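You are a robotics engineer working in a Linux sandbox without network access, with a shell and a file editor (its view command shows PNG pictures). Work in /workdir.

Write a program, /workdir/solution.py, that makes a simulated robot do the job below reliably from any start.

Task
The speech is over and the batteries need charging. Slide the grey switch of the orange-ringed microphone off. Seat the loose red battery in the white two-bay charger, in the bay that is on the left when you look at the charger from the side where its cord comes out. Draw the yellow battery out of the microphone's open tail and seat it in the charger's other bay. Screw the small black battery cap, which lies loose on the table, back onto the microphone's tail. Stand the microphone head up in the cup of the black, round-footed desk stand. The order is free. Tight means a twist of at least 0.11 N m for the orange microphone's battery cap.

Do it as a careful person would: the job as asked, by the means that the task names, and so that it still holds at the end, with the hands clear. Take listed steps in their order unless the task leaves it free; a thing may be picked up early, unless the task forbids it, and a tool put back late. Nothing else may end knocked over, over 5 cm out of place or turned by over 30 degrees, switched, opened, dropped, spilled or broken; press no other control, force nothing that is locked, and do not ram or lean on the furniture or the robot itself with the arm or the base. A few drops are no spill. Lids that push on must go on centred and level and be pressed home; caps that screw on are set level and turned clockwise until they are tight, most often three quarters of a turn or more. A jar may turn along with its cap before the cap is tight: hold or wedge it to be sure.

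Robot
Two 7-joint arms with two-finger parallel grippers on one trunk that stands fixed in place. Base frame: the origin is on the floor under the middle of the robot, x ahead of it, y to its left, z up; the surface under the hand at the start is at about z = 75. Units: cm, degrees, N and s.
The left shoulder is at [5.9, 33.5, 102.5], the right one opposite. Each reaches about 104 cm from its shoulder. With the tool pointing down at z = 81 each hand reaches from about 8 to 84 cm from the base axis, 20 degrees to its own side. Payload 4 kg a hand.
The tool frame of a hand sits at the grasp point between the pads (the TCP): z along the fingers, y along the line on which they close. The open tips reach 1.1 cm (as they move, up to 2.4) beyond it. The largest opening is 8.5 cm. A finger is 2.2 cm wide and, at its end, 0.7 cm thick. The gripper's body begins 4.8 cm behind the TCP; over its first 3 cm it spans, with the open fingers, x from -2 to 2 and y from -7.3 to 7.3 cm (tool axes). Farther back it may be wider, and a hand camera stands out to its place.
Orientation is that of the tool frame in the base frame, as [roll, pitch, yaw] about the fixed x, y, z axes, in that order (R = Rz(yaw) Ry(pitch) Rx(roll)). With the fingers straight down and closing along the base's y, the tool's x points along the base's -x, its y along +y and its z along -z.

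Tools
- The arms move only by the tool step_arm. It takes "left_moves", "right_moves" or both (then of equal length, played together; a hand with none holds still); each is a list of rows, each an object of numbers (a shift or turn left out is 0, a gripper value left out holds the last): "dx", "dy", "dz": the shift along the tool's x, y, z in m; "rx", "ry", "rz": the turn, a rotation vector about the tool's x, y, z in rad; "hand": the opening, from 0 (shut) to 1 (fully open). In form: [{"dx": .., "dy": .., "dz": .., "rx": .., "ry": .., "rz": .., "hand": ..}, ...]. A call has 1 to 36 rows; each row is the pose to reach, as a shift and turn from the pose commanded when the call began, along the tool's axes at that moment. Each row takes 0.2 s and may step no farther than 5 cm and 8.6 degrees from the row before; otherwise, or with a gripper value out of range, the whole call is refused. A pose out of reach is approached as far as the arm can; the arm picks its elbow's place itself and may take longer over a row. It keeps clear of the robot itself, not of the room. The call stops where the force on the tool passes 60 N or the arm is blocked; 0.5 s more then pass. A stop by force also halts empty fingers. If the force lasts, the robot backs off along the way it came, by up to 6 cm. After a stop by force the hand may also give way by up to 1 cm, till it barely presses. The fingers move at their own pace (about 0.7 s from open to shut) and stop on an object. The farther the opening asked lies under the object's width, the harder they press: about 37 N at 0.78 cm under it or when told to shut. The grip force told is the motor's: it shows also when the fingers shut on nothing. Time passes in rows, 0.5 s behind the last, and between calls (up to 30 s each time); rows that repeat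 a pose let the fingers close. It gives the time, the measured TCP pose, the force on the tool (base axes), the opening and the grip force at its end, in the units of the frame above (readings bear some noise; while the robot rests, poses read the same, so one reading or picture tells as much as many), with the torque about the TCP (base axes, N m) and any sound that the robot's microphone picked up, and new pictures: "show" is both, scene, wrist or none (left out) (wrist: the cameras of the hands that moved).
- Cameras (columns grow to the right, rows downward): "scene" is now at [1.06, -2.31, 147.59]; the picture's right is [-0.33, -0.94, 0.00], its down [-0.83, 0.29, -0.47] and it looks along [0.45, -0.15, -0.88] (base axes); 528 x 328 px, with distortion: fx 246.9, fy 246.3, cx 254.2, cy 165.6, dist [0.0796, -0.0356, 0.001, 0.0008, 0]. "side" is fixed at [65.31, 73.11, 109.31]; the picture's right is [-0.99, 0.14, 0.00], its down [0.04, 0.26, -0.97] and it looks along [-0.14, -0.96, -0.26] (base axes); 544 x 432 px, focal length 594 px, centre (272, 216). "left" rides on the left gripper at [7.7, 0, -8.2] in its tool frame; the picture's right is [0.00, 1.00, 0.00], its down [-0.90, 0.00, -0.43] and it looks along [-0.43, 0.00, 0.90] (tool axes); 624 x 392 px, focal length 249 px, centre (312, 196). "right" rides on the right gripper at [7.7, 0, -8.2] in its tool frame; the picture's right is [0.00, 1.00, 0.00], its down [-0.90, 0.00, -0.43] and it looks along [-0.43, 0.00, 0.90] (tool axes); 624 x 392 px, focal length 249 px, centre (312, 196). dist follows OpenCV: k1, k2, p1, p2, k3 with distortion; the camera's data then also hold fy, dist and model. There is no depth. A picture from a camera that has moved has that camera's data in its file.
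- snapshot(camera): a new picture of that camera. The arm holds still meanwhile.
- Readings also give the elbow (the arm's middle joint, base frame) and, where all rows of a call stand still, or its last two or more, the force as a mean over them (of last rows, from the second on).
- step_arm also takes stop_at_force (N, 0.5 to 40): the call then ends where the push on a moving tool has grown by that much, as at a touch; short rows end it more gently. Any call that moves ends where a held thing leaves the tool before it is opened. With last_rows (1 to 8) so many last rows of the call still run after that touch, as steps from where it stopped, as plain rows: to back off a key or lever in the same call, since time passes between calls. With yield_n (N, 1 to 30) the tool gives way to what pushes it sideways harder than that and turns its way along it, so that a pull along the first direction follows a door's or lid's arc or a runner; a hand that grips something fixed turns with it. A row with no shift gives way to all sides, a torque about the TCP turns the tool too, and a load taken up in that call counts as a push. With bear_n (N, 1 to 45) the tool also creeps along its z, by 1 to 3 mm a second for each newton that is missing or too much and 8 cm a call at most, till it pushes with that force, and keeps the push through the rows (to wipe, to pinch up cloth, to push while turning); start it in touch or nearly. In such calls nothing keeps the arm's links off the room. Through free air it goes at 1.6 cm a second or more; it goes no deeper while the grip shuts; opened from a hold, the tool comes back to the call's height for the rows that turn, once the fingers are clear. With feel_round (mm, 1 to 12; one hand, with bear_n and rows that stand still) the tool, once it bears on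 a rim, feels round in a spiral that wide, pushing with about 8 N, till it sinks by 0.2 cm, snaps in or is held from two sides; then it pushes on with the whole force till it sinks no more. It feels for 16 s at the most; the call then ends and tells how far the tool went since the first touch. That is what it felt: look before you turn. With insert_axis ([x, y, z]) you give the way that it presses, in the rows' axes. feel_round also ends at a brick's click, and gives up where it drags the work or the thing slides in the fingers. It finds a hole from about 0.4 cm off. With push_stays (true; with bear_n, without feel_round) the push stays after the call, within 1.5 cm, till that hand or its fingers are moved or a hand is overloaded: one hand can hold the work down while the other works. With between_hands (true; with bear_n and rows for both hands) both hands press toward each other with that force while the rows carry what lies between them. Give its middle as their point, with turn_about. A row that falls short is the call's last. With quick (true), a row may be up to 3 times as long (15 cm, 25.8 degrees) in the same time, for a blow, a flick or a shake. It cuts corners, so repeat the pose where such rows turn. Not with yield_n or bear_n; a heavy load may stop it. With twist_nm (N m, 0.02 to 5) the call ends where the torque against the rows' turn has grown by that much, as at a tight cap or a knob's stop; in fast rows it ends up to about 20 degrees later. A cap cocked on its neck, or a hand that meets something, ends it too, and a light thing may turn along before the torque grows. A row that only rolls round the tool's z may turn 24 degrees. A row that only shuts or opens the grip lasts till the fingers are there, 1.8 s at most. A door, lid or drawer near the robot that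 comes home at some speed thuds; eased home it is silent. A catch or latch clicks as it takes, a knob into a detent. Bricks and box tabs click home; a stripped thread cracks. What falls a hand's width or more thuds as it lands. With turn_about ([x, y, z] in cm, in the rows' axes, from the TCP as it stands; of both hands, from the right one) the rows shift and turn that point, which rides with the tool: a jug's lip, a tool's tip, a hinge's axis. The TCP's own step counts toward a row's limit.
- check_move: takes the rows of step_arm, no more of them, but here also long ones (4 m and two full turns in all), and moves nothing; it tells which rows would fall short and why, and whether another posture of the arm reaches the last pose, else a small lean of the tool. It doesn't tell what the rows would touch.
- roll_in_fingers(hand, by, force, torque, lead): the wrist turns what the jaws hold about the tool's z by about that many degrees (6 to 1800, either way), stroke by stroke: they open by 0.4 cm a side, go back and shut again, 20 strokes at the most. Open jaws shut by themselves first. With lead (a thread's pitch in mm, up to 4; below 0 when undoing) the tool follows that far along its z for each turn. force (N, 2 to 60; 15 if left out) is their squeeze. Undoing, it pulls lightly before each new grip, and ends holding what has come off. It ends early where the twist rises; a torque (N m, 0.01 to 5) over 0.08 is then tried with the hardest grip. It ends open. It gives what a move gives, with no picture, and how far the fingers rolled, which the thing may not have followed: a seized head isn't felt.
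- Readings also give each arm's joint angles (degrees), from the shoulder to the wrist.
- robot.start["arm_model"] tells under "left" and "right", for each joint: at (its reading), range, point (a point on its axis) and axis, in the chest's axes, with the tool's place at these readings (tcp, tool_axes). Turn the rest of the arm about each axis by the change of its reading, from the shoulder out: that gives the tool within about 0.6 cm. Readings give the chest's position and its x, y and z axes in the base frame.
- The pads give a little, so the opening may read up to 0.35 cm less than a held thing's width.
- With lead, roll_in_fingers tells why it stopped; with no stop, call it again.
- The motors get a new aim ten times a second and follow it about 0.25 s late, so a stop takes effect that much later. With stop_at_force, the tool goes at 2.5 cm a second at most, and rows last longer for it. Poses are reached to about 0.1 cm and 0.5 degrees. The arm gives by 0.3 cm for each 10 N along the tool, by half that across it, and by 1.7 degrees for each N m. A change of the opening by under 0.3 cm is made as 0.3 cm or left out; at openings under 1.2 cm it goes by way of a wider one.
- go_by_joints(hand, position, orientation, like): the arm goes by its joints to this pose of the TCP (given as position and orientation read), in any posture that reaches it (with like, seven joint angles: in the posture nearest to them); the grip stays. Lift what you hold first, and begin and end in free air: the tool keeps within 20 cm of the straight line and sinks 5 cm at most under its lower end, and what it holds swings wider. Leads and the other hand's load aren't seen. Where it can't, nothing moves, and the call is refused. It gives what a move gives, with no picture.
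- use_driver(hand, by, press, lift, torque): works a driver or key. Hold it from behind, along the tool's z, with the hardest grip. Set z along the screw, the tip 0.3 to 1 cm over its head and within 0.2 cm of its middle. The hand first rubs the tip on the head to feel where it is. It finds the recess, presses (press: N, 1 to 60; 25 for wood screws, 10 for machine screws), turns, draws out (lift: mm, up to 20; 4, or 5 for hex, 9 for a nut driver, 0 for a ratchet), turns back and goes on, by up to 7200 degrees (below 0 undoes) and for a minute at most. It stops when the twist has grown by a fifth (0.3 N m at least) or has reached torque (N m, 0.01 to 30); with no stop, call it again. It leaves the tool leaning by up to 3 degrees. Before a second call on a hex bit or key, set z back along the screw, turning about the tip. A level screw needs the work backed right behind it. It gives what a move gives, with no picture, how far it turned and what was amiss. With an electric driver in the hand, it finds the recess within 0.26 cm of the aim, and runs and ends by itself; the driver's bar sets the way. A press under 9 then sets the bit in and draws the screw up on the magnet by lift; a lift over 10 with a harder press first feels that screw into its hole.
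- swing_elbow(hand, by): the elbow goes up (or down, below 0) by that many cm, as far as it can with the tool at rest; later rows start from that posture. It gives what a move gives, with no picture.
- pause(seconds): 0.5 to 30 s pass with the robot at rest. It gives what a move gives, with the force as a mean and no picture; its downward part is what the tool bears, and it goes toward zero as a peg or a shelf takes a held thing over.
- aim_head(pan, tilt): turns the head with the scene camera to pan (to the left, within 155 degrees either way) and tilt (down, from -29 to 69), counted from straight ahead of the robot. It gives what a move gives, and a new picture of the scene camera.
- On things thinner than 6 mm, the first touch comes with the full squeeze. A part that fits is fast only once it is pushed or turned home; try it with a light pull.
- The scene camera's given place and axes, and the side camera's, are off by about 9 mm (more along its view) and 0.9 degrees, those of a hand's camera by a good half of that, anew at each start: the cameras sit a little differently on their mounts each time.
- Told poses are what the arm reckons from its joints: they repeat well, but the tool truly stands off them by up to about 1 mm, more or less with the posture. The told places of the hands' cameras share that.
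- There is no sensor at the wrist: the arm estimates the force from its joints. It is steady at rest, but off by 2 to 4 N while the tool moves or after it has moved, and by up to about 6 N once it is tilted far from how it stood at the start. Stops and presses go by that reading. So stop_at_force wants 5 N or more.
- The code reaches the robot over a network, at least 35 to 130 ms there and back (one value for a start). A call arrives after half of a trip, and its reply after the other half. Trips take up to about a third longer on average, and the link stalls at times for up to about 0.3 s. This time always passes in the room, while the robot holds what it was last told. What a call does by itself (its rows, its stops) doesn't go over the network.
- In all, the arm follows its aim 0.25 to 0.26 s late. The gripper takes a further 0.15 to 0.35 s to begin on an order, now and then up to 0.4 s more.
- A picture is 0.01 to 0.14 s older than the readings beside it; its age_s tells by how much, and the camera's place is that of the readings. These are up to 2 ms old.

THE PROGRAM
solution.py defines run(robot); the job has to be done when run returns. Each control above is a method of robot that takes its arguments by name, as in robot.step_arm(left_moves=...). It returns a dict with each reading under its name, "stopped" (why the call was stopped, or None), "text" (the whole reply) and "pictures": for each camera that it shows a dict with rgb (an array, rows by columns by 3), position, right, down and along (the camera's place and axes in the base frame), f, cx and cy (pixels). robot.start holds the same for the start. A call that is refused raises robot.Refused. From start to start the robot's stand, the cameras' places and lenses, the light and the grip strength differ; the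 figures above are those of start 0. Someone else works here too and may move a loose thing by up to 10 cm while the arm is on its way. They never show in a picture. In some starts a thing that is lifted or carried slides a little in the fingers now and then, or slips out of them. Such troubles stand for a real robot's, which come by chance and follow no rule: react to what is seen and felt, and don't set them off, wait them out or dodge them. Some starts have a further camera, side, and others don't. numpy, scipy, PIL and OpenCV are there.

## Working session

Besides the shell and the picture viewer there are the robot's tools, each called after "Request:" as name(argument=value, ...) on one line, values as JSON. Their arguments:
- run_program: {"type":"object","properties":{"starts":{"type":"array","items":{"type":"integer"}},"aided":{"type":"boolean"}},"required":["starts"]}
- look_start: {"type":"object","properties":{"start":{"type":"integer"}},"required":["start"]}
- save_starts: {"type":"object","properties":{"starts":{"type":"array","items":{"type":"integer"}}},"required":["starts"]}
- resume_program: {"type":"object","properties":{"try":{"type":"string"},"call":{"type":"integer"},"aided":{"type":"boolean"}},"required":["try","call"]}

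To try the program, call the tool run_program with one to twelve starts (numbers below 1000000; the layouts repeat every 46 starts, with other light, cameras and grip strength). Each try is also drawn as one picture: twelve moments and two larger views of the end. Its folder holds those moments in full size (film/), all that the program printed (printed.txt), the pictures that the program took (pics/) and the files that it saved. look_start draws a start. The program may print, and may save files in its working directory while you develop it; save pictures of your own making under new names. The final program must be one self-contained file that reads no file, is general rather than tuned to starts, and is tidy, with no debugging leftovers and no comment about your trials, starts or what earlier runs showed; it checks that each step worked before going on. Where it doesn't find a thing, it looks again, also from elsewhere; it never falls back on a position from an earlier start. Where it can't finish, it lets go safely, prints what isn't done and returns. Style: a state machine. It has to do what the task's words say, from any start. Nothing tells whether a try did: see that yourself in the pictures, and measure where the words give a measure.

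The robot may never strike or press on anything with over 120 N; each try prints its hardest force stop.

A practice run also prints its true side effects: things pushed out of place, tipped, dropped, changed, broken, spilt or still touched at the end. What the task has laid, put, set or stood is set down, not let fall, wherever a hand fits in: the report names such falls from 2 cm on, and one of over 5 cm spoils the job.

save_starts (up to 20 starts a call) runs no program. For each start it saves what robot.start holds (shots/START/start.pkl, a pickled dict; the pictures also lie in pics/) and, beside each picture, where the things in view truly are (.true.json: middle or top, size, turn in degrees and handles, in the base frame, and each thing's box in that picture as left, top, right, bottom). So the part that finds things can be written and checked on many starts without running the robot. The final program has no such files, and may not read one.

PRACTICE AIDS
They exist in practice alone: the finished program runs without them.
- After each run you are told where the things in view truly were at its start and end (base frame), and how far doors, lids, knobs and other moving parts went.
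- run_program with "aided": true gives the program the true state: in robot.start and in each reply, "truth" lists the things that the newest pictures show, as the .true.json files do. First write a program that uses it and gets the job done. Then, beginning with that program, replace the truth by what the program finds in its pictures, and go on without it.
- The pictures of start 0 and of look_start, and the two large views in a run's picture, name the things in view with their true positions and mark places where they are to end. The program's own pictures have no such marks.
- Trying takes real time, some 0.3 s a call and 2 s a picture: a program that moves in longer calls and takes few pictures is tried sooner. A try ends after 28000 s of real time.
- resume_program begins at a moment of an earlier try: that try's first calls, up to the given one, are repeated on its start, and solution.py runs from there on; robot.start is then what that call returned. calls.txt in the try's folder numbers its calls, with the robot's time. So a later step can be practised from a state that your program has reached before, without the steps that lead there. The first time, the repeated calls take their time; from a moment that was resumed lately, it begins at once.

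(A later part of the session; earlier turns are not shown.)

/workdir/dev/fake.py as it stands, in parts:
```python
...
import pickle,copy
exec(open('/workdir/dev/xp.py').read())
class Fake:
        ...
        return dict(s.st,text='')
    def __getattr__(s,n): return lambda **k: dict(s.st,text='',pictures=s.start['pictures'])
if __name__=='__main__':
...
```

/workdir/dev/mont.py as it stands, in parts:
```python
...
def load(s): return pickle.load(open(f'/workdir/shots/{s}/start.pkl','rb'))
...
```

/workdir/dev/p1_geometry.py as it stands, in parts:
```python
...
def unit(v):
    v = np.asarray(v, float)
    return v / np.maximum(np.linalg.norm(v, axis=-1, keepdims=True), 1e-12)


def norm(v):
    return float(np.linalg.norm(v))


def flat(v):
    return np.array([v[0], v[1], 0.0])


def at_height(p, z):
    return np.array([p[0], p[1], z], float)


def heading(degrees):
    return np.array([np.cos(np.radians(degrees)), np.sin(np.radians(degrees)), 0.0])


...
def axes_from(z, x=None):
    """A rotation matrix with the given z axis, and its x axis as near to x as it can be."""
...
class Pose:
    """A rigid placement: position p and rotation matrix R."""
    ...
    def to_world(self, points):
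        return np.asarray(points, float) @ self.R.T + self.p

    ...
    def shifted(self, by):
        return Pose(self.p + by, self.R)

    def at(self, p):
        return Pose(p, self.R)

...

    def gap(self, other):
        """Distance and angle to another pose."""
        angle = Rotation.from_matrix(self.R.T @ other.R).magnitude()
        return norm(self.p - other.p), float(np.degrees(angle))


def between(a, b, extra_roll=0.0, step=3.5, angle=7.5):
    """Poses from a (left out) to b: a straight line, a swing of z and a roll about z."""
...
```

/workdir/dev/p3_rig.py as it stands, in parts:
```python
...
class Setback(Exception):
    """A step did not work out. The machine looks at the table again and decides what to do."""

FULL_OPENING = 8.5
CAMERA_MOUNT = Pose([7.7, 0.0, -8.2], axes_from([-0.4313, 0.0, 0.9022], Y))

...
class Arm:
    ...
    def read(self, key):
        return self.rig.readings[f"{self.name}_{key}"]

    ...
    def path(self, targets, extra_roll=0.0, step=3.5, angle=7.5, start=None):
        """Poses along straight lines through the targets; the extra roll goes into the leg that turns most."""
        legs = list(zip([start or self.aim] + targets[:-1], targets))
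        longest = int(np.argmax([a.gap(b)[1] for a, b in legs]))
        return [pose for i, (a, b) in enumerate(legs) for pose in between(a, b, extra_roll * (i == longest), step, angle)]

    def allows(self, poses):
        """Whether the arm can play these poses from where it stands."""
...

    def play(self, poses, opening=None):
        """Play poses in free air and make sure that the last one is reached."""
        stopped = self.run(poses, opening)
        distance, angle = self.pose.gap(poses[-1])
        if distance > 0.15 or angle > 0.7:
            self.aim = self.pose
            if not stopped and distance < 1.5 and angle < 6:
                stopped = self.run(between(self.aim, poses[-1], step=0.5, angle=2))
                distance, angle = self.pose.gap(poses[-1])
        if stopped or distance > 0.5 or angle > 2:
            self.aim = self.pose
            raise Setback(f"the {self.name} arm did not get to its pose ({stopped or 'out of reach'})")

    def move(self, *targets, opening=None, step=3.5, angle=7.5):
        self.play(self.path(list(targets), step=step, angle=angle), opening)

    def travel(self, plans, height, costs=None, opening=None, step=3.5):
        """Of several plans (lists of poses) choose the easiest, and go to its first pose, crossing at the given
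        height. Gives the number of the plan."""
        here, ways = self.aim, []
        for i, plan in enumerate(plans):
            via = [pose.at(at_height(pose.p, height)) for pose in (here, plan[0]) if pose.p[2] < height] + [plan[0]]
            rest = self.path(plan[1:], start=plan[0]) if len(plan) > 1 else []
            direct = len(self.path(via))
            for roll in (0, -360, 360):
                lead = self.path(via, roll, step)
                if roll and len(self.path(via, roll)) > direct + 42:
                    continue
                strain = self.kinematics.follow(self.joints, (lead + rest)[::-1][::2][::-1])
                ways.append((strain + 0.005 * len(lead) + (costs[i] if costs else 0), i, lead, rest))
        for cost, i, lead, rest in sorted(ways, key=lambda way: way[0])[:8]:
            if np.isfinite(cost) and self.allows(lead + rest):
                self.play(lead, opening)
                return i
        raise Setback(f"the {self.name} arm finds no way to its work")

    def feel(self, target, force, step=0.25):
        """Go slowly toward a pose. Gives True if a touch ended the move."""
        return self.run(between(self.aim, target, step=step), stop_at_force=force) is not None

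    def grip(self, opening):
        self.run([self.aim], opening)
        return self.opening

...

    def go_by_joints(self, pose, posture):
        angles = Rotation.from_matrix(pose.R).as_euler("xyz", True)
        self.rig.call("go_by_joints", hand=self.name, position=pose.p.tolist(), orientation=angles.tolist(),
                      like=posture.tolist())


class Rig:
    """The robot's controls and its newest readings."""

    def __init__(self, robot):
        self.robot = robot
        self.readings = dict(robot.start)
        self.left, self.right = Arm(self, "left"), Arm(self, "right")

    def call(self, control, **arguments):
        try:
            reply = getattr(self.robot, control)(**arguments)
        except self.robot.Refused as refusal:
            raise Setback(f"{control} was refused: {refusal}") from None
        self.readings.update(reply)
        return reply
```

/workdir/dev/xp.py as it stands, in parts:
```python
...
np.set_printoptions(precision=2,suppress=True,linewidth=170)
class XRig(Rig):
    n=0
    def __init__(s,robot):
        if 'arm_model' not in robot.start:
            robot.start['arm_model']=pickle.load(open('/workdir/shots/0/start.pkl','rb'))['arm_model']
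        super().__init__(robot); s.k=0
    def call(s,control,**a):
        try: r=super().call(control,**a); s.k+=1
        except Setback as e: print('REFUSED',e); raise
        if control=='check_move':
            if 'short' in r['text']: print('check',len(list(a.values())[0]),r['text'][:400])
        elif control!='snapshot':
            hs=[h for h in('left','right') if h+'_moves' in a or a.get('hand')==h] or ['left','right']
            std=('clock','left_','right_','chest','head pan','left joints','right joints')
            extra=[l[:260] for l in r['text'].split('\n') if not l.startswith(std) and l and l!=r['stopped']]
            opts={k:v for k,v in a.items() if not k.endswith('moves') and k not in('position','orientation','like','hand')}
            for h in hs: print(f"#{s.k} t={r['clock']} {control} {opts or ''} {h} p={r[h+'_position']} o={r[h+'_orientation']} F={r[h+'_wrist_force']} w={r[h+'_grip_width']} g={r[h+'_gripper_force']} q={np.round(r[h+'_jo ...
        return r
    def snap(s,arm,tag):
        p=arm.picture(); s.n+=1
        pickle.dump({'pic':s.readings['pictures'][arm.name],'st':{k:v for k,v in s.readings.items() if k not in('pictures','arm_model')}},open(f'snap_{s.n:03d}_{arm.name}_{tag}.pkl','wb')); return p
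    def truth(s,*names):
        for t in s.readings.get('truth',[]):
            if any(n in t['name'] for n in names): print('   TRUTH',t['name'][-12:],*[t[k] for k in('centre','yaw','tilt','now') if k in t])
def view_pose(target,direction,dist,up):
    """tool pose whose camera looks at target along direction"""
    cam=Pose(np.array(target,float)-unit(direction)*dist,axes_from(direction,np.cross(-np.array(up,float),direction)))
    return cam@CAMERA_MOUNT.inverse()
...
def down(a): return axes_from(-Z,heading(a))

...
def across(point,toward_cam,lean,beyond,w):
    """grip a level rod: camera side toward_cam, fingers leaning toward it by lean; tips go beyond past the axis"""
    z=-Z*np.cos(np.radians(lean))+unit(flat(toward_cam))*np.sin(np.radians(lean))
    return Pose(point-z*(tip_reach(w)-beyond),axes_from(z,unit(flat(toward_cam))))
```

```bash
cd /workdir; cat > dev/p2_kinematics.py <<'EOF'
# ---------------------------------------------------------------- arm kinematics

class Kinematics:
    """Forward and inverse kinematics of one arm, for many postures at once."""

    SEEDS = np.array([[first, 45, third, 85, 0, bend, roll]
                      for first, third in ((-45, -75), (-20, -45), (0, -15), (20, 10), (45, 40))
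                      for bend in (55, -50) for roll in (-120, 0, 120)], float)

    def __init__(self, model, chest):
        self.rest = np.array(model["at"], float)
        self.low, self.high = np.array(model["range"], float).T
        self.points = chest.to_world(model["point"])
        self.axes = unit(np.array(model["axis"]) @ chest.R.T)
        tool_axes = np.array(model["tool_axes"])
        self.tool = chest @ Pose(model["tcp"], axes_from(tool_axes[2], tool_axes[0]))
        self.shoulder = self.points[1]
        self.outward = np.sign(self.shoulder[1])
        self.skews = [np.cross(np.eye(3), axis) for axis in self.axes]

    def forward(self, q):
        """Tool positions and rotations, and the joints' points and axes."""
        R = np.tile(np.eye(3), (len(q), 1, 1))
        t = np.zeros((len(q), 3))
        points, axes = [], []
        for point, axis, K, a in zip(self.points, self.axes, self.skews, np.radians(q - self.rest).T):
            points.append(R @ point + t)
            axes.append(R @ axis)
            R = R @ (np.eye(3) + np.sin(a)[:, None, None] * K + (1 - np.cos(a))[:, None, None] * (K @ K))
            t = points[-1] - R @ point
        return R @ self.tool.p + t, R @ self.tool.R, np.stack(points, 1), np.stack(axes, 1)

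    def strain(self, q, elbow):
        """How awkward postures are: joints near their ends, shoulder or wrist flipped, elbow low or inward."""
        ends = np.exp((self.low + 12 - q) / 12) + np.exp((q - self.high + 12) / 12)
        flipped = np.exp((5 - q[:, 1]) / 10) + np.exp((np.abs(q[:, 4]) - 110) / 15)
        sag = np.exp((self.shoulder[2] + 2 - elbow[:, 2]) / 8)
        tuck = np.exp((-22 - self.outward * (elbow[:, 1] - self.shoulder[1])) / 8)
        return ends.sum(1) + flipped + sag + tuck

    def solve(self, q, pose, rounds):
        """Bring postures to a pose by the least joint motion, as the arm does. Also gives their strain,
        which is infinite where the pose is out of reach."""
        for i in range(rounds + 1):
            p, R, points, axes = self.forward(q)
            miss = np.hstack([(pose.p - p) / 30, Rotation.from_matrix(pose.R @ R.transpose(0, 2, 1)).as_rotvec()])
            if i == rounds:
                return q, np.where(np.linalg.norm(miss, axis=1) < 0.01, self.strain(q, points[:, 3]), np.inf)
            J = np.concatenate([np.cross(axes, p[:, None] - points) / 30, axes], 2)
            step = np.degrees(J @ np.linalg.solve(J.transpose(0, 2, 1) @ J + 1e-3 * np.eye(6), miss[..., None]))[..., 0]
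            step *= 25 / np.maximum(25, np.abs(step).max(1, keepdims=True))
            q = np.clip(q + step, self.low + 1, self.high - 1)

    def follow(self, q, poses):
        """For each posture, the worst strain that it meets in running through closely spaced poses."""
        worst = np.zeros(len(q))
        for pose in poses:
            q, strain = self.solve(q, pose, 3)
            worst = np.maximum(worst, strain)
            if not np.isfinite(worst).any():
                break
        return worst

    def best_posture(self, entry, poses=()):
        """The posture at the entry pose from which the poses are easiest to run through, and that strain."""
        q, strain = self.solve(self.SEEDS, entry, 16)
        q, strain = q[np.isfinite(strain)], strain[np.isfinite(strain)]
        if not len(q):
            return None, np.inf
        strain = np.maximum(strain, self.follow(q, poses))
        return q[np.argmin(strain)], float(strain.min())
EOF
python3 - <<'EOF'
import re
s=open('/workdir/dev/p3_rig.py').read()
a=s.index('    def play(self'); b=s.index('    def feel(self')
s=s[:a]+'''    def play(self, poses, opening=None):
        """Play poses in free air and make sure that the last one is reached."""
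        stopped = self.run(poses, opening)
        distance, angle = self.pose.gap(poses[-1])
        if distance > 0.15 or angle > 0.7:
            self.aim = self.pose
            if not stopped and distance < 1.5 and angle < 6:
                stopped = self.run(between(self.aim, poses[-1], step=0.5, angle=2))
                distance, angle = self.pose.gap(poses[-1])
        if stopped or distance > 0.5 or angle > 2:
            self.aim = self.pose
            raise Setback(f"the {self.name} arm did not get to its pose ({stopped or 'out of reach'})")

    def move(self, *targets, opening=None, step=3.5, angle=7.5):
        self.play(self.path(list(targets), step=step, angle=angle), opening)

    def overhead(self, pose):
        """The pose raised to the height for crossing the table, and drawn in if that is too far to reach."""
        raised = pose.at(at_height(pose.p, max(pose.p[2], CROSSING)))
        wrist = raised.p - WRIST_BEHIND * raised.z - self.kinematics.shoulder
        room = np.sqrt(max(WRIST_REACH ** 2 - wrist[2] ** 2, 0.0))
        return raised.shifted(-unit(flat(wrist)) * max(norm(flat(wrist)) - room, 0.0))

    def cross(self, pose, posture):
        """Rise, and go to a high pose in the given posture; along a straight line if the robot refuses that."""
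        if self.aim.p[2] < CROSSING - 5:
            self.move(self.overhead(self.aim))
        try:
            reply = self.rig.call("go_by_joints", hand=self.name, position=pose.p.tolist(),
                                  orientation=pose.euler(), like=posture.tolist())
        except Setback:
            ways = [self.path([pose], roll) for roll in (0, -360, 360)]
            self.play(min(ways, key=lambda way: self.kinematics.follow(self.joints[None], way)[0]))
        else:
            self.aim = pose if self.pose.gap(pose)[0] < 0.3 else self.pose
            if reply["stopped"]:
                raise Setback(f"the {self.name} arm was stopped on its way ({reply['stopped']})")

    def travel(self, plans, costs=None, opening=None):
        """Of several plans (lists of poses) choose the easiest, and go to its first pose from above, in a
        posture that suits all of it. Gives the number of the plan."""
        ways = []
        for i, plan in enumerate(plans):
            entry = self.overhead(plan[0])
            posture, strain = self.kinematics.best_posture(entry, self.path(plan, step=8, angle=15, start=entry))
            if np.isfinite(strain):
                ways.append((strain + (costs[i] if costs else 0), i, entry, posture))
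        for _, i, entry, posture in sorted(ways, key=lambda way: way[:2])[:4]:
            self.cross(entry, posture)
            if plans[i][-1].gap(self.aim)[0] < 0.1 and len(plans[i]) == 1 and opening is None:
                return i
            if self.allows(self.path(plans[i])):
                self.move(plans[i][0], opening=opening)
                return i
        raise Setback(f"the {self.name} arm finds no way to its work")

'''+s[b:]
a=s.index('    def go_by_joints(self'); b=s.index('class Rig')
s=s[:a].rstrip()+'\n\n\n'+s[b:]
s=s.replace('FULL_OPENING = 8.5\n','TABLE = 75.0\nCROSSING = TABLE + 22\nWRIST_BEHIND, WRIST_REACH = 31.0, 68.0\nFULL_OPENING = 8.5\n')
open('/workdir/dev/p3_rig.py','w').write(s)
s=open('/workdir/dev/p1_geometry.py').read()
s=s.replace('''    def gap(self, other):''','''    def euler(self):
        """Roll, pitch and yaw."""
        roll, yaw = np.arctan2(self.R[2, 1], self.R[2, 2]), np.arctan2(self.R[1, 0], self.R[0, 0])
        return np.degrees([roll, -np.arcsin(np.clip(self.R[2, 0], -1, 1)), yaw]).tolist()

    def gap(self, other):''')
open('/workdir/dev/p1_geometry.py','w').write(s)
s=open('/workdir/dev/xp.py').read()
s=s.replace("class XRig","LOG=open('log.txt','w') if 'runs' in __import__('os').getcwd() else None\ndef log(*a): print(*a,file=LOG,flush=True)\nclass XRig").replace("print('REFUSED'","log('REFUSED'").replace("print('check'","log('check'").replace('for h in hs: print(','for h in hs: log(').replace("print('   TRUTH'","log('   TRUTH'")
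open('/workdir/dev/xp.py','w').write(s)
s=open('/workdir/dev/fake.py').read()
s=s.replace("T,6)","T,3)").replace("    def __getattr__","""    def go_by_joints(s,hand,position,orientation,like):
        s.st[hand+'_position']=np.round(position,2).tolist(); s.st[hand+'_orientation']=np.round(orientation,2).tolist(); s.st[hand+'_joint angles']=like; return dict(s.st,text='')
    def __getattr__""")
open('/workdir/dev/fake.py','w').write(s)
EOF
cat > solution.py <<'EOF'
exec(open('/workdir/dev/xp.py').read())
def run(robot):
    g=XRig(robot); L,R=g.left,g.right
    T={}
    def note():
        for t in g.readings.get('truth',[]):
            n=t['name']
            if n=='rechargeable cell' and t['centre'][2]<76: n='red'
            T[n]=np.array(t.get('centre',t.get('top')),float)
    def park(a): a.travel([[Pose([38,38*a.kinematics.outward,108],down(0))]])
    note()
    for a,s in ((L,1),(R,-1)):
        o=R if a is L else L
        park(o)
        for x,y,h,z in ((48,10,-110,108),(54,6,-45,106),(72,6,-10,108),(56,16,50,103)):
            a.travel([[view_pose([x,s*y,75],-Z,z-75,heading(s*h))]]); g.snap(a,'survey'); note()
    park(R)
    def hover(a,plans,tag,w):
        try:
            a.travel([[p] for p in plans],opening=w); g.snap(a,tag)
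        except Setback as e: log('NO',tag)
    c=T['cell charger']
    hover(L,[Pose(at_height(c,88)+[3,0,0],down(180))],'charger',8.5)
    L.move(Pose(at_height(c,85)+[5,0,0],down(180)),opening=1.4); L.grip(1.4); g.snap(L,'chargershut')
    hover(L,[Pose(at_height(T['red'],82),down(-80))],'red',4)
    cap=T["orange microphone's battery cap"]; u=unit(flat(cap-L.kinematics.shoulder))
    hover(L,[across(at_height(cap,82.6),u,l,0.9,3.3) for l in (20,30,40)],'cap',6)
    st=T['microphone desk stand']; u=unit(flat(st-L.kinematics.shoulder))
    hover(L,[view_pose(at_height(st,81),-Z*np.cos(l)+u*np.sin(l),24,u) for l in (.3,.5)],'stand',8.5)
    m=T['orange-ringed microphone']
    hover(L,[across(m+[0,6.7,4.5],-Y,40,0.9,3.4)],'tail',6)
    park(L)
    hover(R,[across(m+[0,-3.3,6],Y,20,1,3.8)],'body',6.5)
    R.move(across(m+[0,2.7,6],Y,0,1,3.8)); g.snap(R,'body2')
    pickle.dump(T,open('truth.pkl','wb'))
EOF
```

```text
(no output)
```

Request:
run_program(starts=[6,7], aided=true)

```text
start 6: the program ran to its end; ended at 115 s after 61 calls; force stops 0; side effects: none; picture: runs/016_start6/film.png
truly, at the start (base frame, cm): orange microphone switch middle [65.0, -21.9, 79.3], slid to 1.0 (shut 0.0, open 1.0); rechargeable cell middle [60.4, 2.5, 75.7], turned -170.0 degrees; right charger bay top [48.0, 6.7, 76.8], turned 90.0 degrees; rechargeable cell middle [65.0, -12.0, 76.6], turned -90.0 degrees; left charger bay top [48.0, 1.3, 76.8], turned 90.0 degrees; orange-ringed microphone middle [65.0, -21.3, 77.1], turned -90.0 degrees; cup of the desk stand top [82.0, 10.0, 77.0], turned 180.0 degrees; timer plug middle [30.0, -20.0, 79.2], turned 180.0 degrees; reset key middle [46.0, -41.2, 80.8], slid to -0.0 (shut 0.0, open 0.2);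 timer cord middle [34.0, -29.9, 76.5]; charger plug middle [30.0, -10.0, 79.2], turned 180.0 degrees; charger cord middle [33.2, 6.3, 76.5]; start and stop key middle [46.0, -45.8, 80.8], slid to -0.0 (shut 0.0, open 0.2); pen pot middle [32.0, 27.0, 79.9], turned 180.0 degrees; cell charger middle [48.0, 4.0, 76.5], turned 90.0 degrees; timer power switch middle [50.9, -41.6, 77.5], slid to 0.0 (shut 0.0, open 1.2)
truly, at the end (base frame, cm): orange microphone switch middle [65.0, -21.9, 79.3], slid to 1.0 (shut 0.0, open 1.0); rechargeable cell middle [62.1, 9.6, 75.7], turned -173.0 degrees; right charger bay top [48.0, 6.7, 76.8], turned 90.0 degrees; rechargeable cell middle [65.0, -12.0, 76.6], turned -90.0 degrees; left charger bay top [48.0, 1.3, 76.8], turned 90.0 degrees; orange-ringed microphone middle [65.0, -21.3, 77.1], turned -90.0 degrees; cup of the desk stand top [82.0, 10.0, 77.0], turned 180.0 degrees; orange microphone's battery cap middle [75.0, -7.0, 76.8], turned 180.0 degrees; ballot box lid middle [35.1, 45.0, 89.5], turned to -0.0 degrees (shut 0.0, open 105.0); timer power switch middle [50.9, -41.6, 77.5], slid to 0.0 (shut 0.0, open 1.2); ballot box middle [35.0, 45.0, 82.0], turned 90.0 degrees; cell charger middle [48.0, 4.0, 76.5], turned 90.0 degrees; reset key middle [46.0, -41.2, 80.8], slid to -0.0 (shut 0.0, open 0.2); pen pot middle [32.0, 27.0, 79.9], turned 180.0 degrees; start and stop key middle [46.0, -45.8, 80.8], slid to -0.0 (shut 0.0, open 0.2); timer cord middle [34.0, -29.9, 76.5]
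truly, parts that move: orange microphone switch slides from 0 (shut) to 10 (open) mm: 10 at the start, 10 to 10 on the way, 10 at the end; reset key slides from 0 (shut) to 2 (open) mm: -0 at the start, -0 to -0 on the way, -0 at the end; start and stop key slides from 0 (shut) to 2 (open) mm: -0 at the start, -0 to -0 on the way, -0 at the end; timer power switch slides from 0 (shut) to 12 (open) mm: 0 at the start, 0 to 0 on the way, 0 at the end; speech length dial turns from 0 (shut) to 180 (open) degrees: 0 at the start, 0 to 0 on the way, 0 at the end; ink pad lid turns from 0 (shut) to 175 (open) degrees: 175 at the start, 175 to 175 on the way, 175 at the end; ballot box lid turns from 0 (shut) to 105 (open) degrees: -0 at the start, -0 to -0 on the way, -0 at the end

start 7: the program ran to its end; ended at 115 s after 62 calls; force stops 0; side effects: none; picture: runs/016_start7/film.png
truly, at the start (base frame, cm): orange microphone switch middle [70.0, -16.9, 79.3], slid to 1.0 (shut 0.0, open 1.0); rechargeable cell middle [65.4, 7.5, 75.7], turned -170.0 degrees; right charger bay top [53.0, 11.7, 76.8], turned 90.0 degrees; rechargeable cell middle [70.0, -7.0, 76.6], turned -90.0 degrees; left charger bay top [53.0, 6.3, 76.8], turned 90.0 degrees; orange-ringed microphone middle [70.0, -16.2, 77.1], turned -90.0 degrees; cup of the desk stand top [87.0, 15.0, 77.0], turned 180.0 degrees; reset key middle [51.0, -36.2, 80.8], slid to -0.0 (shut 0.0, open 0.2); timer plug middle [35.0, -15.0, 79.2], turned 180.0 degrees; charger cord middle [38.2, 11.4, 76.5]; cell charger middle [53.0, 9.0, 76.5], turned 90.0 degrees; timer cord middle [39.0, -24.9, 76.5]; charger plug middle [35.0, -5.0, 79.2], turned -180.0 degrees; start and stop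 key middle [51.0, -40.8, 80.8], slid to -0.0 (shut 0.0, open 0.2); timer power switch middle [55.9, -36.6, 77.5], slid to 0.0 (shut 0.0, open 1.2); pen pot middle [37.0, 32.0, 79.9], turned 180.0 degrees
truly, at the end (base frame, cm): orange microphone switch middle [70.0, -16.9, 79.3], slid to 1.0 (shut 0.0, open 1.0); rechargeable cell middle [65.4, 7.5, 75.7], turned -170.0 degrees; right charger bay top [53.0, 11.7, 76.8], turned 90.0 degrees; rechargeable cell middle [70.0, -7.0, 76.6], turned -90.0 degrees; left charger bay top [53.0, 6.3, 76.8], turned 90.0 degrees; orange-ringed microphone middle [70.0, -16.2, 77.1], turned -90.0 degrees; cup of the desk stand top [87.0, 15.0, 77.0], turned 180.0 degrees; orange microphone's battery cap middle [80.0, -2.0, 76.8], turned -180.0 degrees; ballot box lid middle [40.1, 50.0, 89.5], turned to -0.0 degrees (shut 0.0, open 105.0); timer power switch middle [55.9, -36.6, 77.5], slid to 0.0 (shut 0.0, open 1.2); cell charger middle [53.0, 9.0, 76.5], turned 90.0 degrees; pen pot middle [37.0, 32.0, 79.9], turned 180.0 degrees; reset key middle [51.0, -36.2, 80.8], slid to -0.0 (shut 0.0, open 0.2); ballot box middle [40.0, 50.0, 82.0], turned 90.0 degrees; start and stop key middle [51.0, -40.8, 80.8], slid to -0.0 (shut 0.0, open 0.2); timer cord middle [39.0, -24.9, 76.5]
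truly, parts that move: orange microphone switch slides from 0 (shut) to 10 (open) mm: 10 at the start, 10 to 10 on the way, 10 at the end; reset key slides from 0 (shut) to 2 (open) mm: -0 at the start, -0 to -0 on the way, -0 at the end; start and stop key slides from 0 (shut) to 2 (open) mm: -0 at the start, -0 to -0 on the way, -0 at the end; timer power switch slides from 0 (shut) to 12 (open) mm: 0 at the start, 0 to 0 on the way, 0 at the end; speech length dial turns from 0 (shut) to 180 (open) degrees: 0 at the start, 0 to 0 on the way, 0 at the end; ink pad lid turns from 0 (shut) to 175 (open) degrees: 175 at the start, 175 to 175 on the way, 175 at the end; ballot box lid turns from 0 (shut) to 105 (open) degrees: -0 at the start, -0 to -0 on the way, -0 at the end
```

```bash
cd /workdir; cut -c1-200 runs/016_start6/log.txt | sed -E 's/F=\[[^]]*\]//; s/ g=[0-9.]+//' | head -42; grep -c . runs/016_start7/log.txt; grep -E 'NO|REF|check' runs/016_start7/log.txt | cut -c1-250
```

```text
#1 t=9.6 go_by_joints  right p=[38.02, -37.99, 108.03] o=[-179.9, 0.1, 0.2]  w=8.53 q=[-77, 19, -89, 96, 20, 84, -14]  
#2 t=13.2 go_by_joints  left p=[49.15, 13.15, 97.32] o=[-180.0, -25.3, -109.8]  w=8.53 q=[-22, 39, -53, 87, 6, 66, 84]  
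#4 t=19.3 go_by_joints  left p=[51.6, 8.46, 97.02] o=[180.0, -25.2, -45.2]  w=8.53 q=[-23, 37, -72, 104, 48, 44, -21]  
#6 t=20.2 step_arm  left p=[51.6, 8.42, 95.28] o=[179.9, -25.2, -45.2]  w=8.53 q=[-22, 38, -70, 106, 50, 42, -23]  
#8 t=22.6 go_by_joints  left p=[68.64, 6.64, 97.18] o=[-179.9, -25.4, -10.0]  w=8.53 q=[3, 46, -47, 71, 51, 58, -46]  
#10 t=26.7 go_by_joints  left p=[53.81, 13.39, 97.01] o=[-179.9, -25.4, 50.0]  w=8.53 q=[19, 34, -30, 85, 44, 73, -111]  
#12 t=27.7 step_arm  left p=[53.79, 13.37, 92.31] o=[-179.8, -25.5, 50.0]  w=8.53 q=[20, 37, -28, 89, 46, 68, -116]  
#14 t=33.6 go_by_joints  left p=[38.01, 38.01, 107.96] o=[180.0, 0.1, 0.0]  w=8.53 q=[-77, 20, -89, 97, 20, 84, -15]  
#15 t=39.4 go_by_joints  right p=[49.12, -13.19, 97.26] o=[179.9, -25.3, 110.1]  w=8.53 q=[-23, 40, -54, 87, 7, 66, 83]  
#17 t=45.5 go_by_joints  right p=[51.57, -8.45, 97.06] o=[-180.0, -25.5, 45.0]  w=8.53 q=[-23, 37, -72, 104, 48, 44, -22]  
#19 t=46.3 step_arm  right p=[51.58, -8.35, 95.24] o=[-179.9, -25.5, 45.0]  w=8.53 q=[-22, 38, -70, 106, 50, 41, -24]  
#21 t=48.8 go_by_joints  right p=[68.65, -6.54, 97.26] o=[179.9, -25.6, 10.0]  w=8.53 q=[3, 45, -47, 72, 51, 57, -46]  
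#23 t=53.0 go_by_joints  right p=[53.79, -13.41, 96.99] o=[-179.9, -25.4, -50.0]  w=8.53 q=[19, 33, -30, 86, 43, 73, -111]  
#25 t=54.0 step_arm  right p=[53.73, -13.38, 92.3] o=[-180.0, -25.4, -50.0]  w=8.53 q=[19, 37, -29, 90, 47, 68, -116]  
#27 t=60.0 go_by_joints  right p=[38.02, -37.99, 107.97] o=[-179.9, -0.2, 0.1]  w=8.53 q=[-77, 20, -90, 97, 20, 83, -15]  
#28 t=67.6 go_by_joints  left p=[51.01, 4.05, 97.01] o=[-179.8, -0.2, 180.0]  w=8.53 q=[6, 44, -54, 72, 34, 80, 123]  
#30 t=68.9 step_arm  left p=[50.95, 3.96, 88.01] o=[180.0, -0.1, -180.0]  w=8.53 q=[7, 49, -50, 80, 39, 68, 119]  
#32 t=70.4 step_arm  left p=[53.05, 3.99, 84.99] o=[179.9, -0.2, -180.0]  w=1.44 q=[8, 53, -48, 78, 40, 67, 120]  
#33 t=71.2 step_arm  left p=[53.05, 4.0, 85.02] o=[179.9, -0.2, -180.0]  w=1.44 q=[8, 53, -48, 78, 40, 67, 120]  
#35 t=72.8 step_arm  left p=[52.96, 4.0, 97.06] o=[180.0, 0.0, -180.0]  w=1.44 q=[8, 46, -52, 68, 34, 82, 125]  
#36 t=77.8 go_by_joints  left p=[60.41, 2.47, 96.99] o=[-179.9, -0.1, -79.9]  w=1.44 q=[20, 50, -27, 47, 20, 86, 41]  
#38 t=79.4 step_arm  left p=[60.41, 2.47, 82.04] o=[-179.9, -0.1, -79.9]  w=4.03 q=[18, 57, -26, 61, 24, 66, 37]  
#40 t=81.3 step_arm  left p=[60.39, 2.53, 97.06] o=[-179.9, -0.1, -79.9]  w=4.03 q=[20, 50, -27, 47, 20, 86, 41]  
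#41 t=85.6 go_by_joints  left p=[74.26, -6.54, 97.02] o=[179.9, -40.0, -30.5]  w=4.03 q=[13, 50, -37, 66, 48, 36, -29]  
#43 t=87.1 step_arm  left p=[74.17, -6.56, 83.73] o=[179.9, -40.0, -30.6]  w=6.05 q=[18, 57, -23, 73, 56, 18, -43]  
#45 t=88.6 step_arm  left p=[74.23, -6.52, 97.08] o=[179.9, -39.9, -30.5]  w=6.05 q=[13, 50, -37, 66, 48, 36, -29]  
#46 t=90.3 go_by_joints  left p=[75.05, 12.11, 97.03] o=[179.8, -43.0, -17.1]  w=6.05 q=[0, 39, -28, 86, 51, 21, -41]  
#48 t=91.8 step_arm  left p=[75.08, 12.11, 92.72] o=[179.9, -42.9, -17.1]  w=8.53 q=[3, 42, -22, 89, 59, 14, -51]  
#50 t=98.2 go_by_joints  left p=[64.99, -13.68, 96.97] o=[-179.9, -40.0, -90.2]  w=8.53 q=[12, 59, -38, 47, -3, 60, 63]  
#52 t=100.0 step_arm  left p=[65.04, -13.7, 82.65] o=[-180.0, -40.0, -90.2]  w=6.05 q=[10, 68, -38, 56, -2, 45, 70]  
#54 t=101.7 step_arm  left p=[64.97, -13.73, 96.98] o=[-180.0, -39.9, -90.1]  w=6.05 q=[12, 59, -38, 47, -3, 60, 63]  
#55 t=106.3 go_by_joints  left p=[37.99, 38.04, 107.96] o=[179.7, -0.2, 0.0]  w=6.05 q=[-78, 20, -90, 97, 20, 83, -14]  
#56 t=111.8 go_by_joints  right p=[65.0, -25.01, 96.97] o=[179.9, -19.9, 90.0]  w=8.53 q=[-19, 48, -39, 60, 8, 76, 80]  
#58 t=113.3 step_arm  right p=[65.02, -25.01, 84.3] o=[179.9, -19.9, 90.1]  w=6.52 q=[-20, 55, -36, 70, 11, 60, 82]  
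#60 t=115.3 step_arm  right p=[65.02, -18.72, 84.4] o=[-179.8, -0.1, 89.8]  w=6.52 q=[2, 53, -24, 65, 21, 66, 64]  
36
```

```bash
cd /workdir; cat > /tmp/t.py <<'EOF'
import pickle,numpy as np,cv2
rows=[]
for k in range(60):
    st=pickle.load(open(f'shots/{k}/start.pkl','rb'))
    r=[k]
    for h in('left','right'):
        im=st['pictures'][h]['rgb']; g=im.astype(np.float32).mean(2)
        lap=np.abs(cv2.Laplacian(g,cv2.CV_32F))
        r+=[np.median(g),(g>250).mean()*100,np.median(lap),np.percentile(lap,99.5)]
    rows.append(r)
rows=np.array(rows); np.set_printoptions(precision=1,suppress=True,linewidth=150)
for c,n in zip(range(1,9),['Lmed','Lsat','Lnoise','Lsharp','Rmed','Rsat','Rnoise','Rsharp']):
    o=np.argsort(rows[:,c]); print(n,'low',rows[o[:5],0].astype(int),rows[o[0],c].round(1),'med',np.median(rows[:,c]).round(1),'high',rows[o[-5:],0].astype(int),rows[o[-1],c].round(1))
EOF
python3 /tmp/t.py
```

```text
Lmed low [16 53  1 59 28] 57.7 med 84.5 high [ 5 22 27 57  6] 139.3
Lsat low [14 28 31 16 26] 0.0 med 1.4 high [22 52 38 57  6] 8.8
Lnoise low [46  7 25 14 47] 2.0 med 3.7 high [40 36 23  5 39] 5.7
Lsharp low [46 58 26  7 45] 40.7 med 120.8 high [21  8 59  1 22] 294.3
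Rmed low [32 34 50 36 23] 57.3 med 76.5 high [58 27 46 38  8] 105.7
Rsat low [13 21 42 32 48] 0.0 med 1.7 high [58 29 28  8 38] 11.0
Rnoise low [12 27 51 37 22] 2.3 med 4.0 high [30 39 49 43 16] 6.7
Rsharp low [48  3 27  6 13] 44.0 med 118.3 high [34 43 33 36 44] 321.3
```

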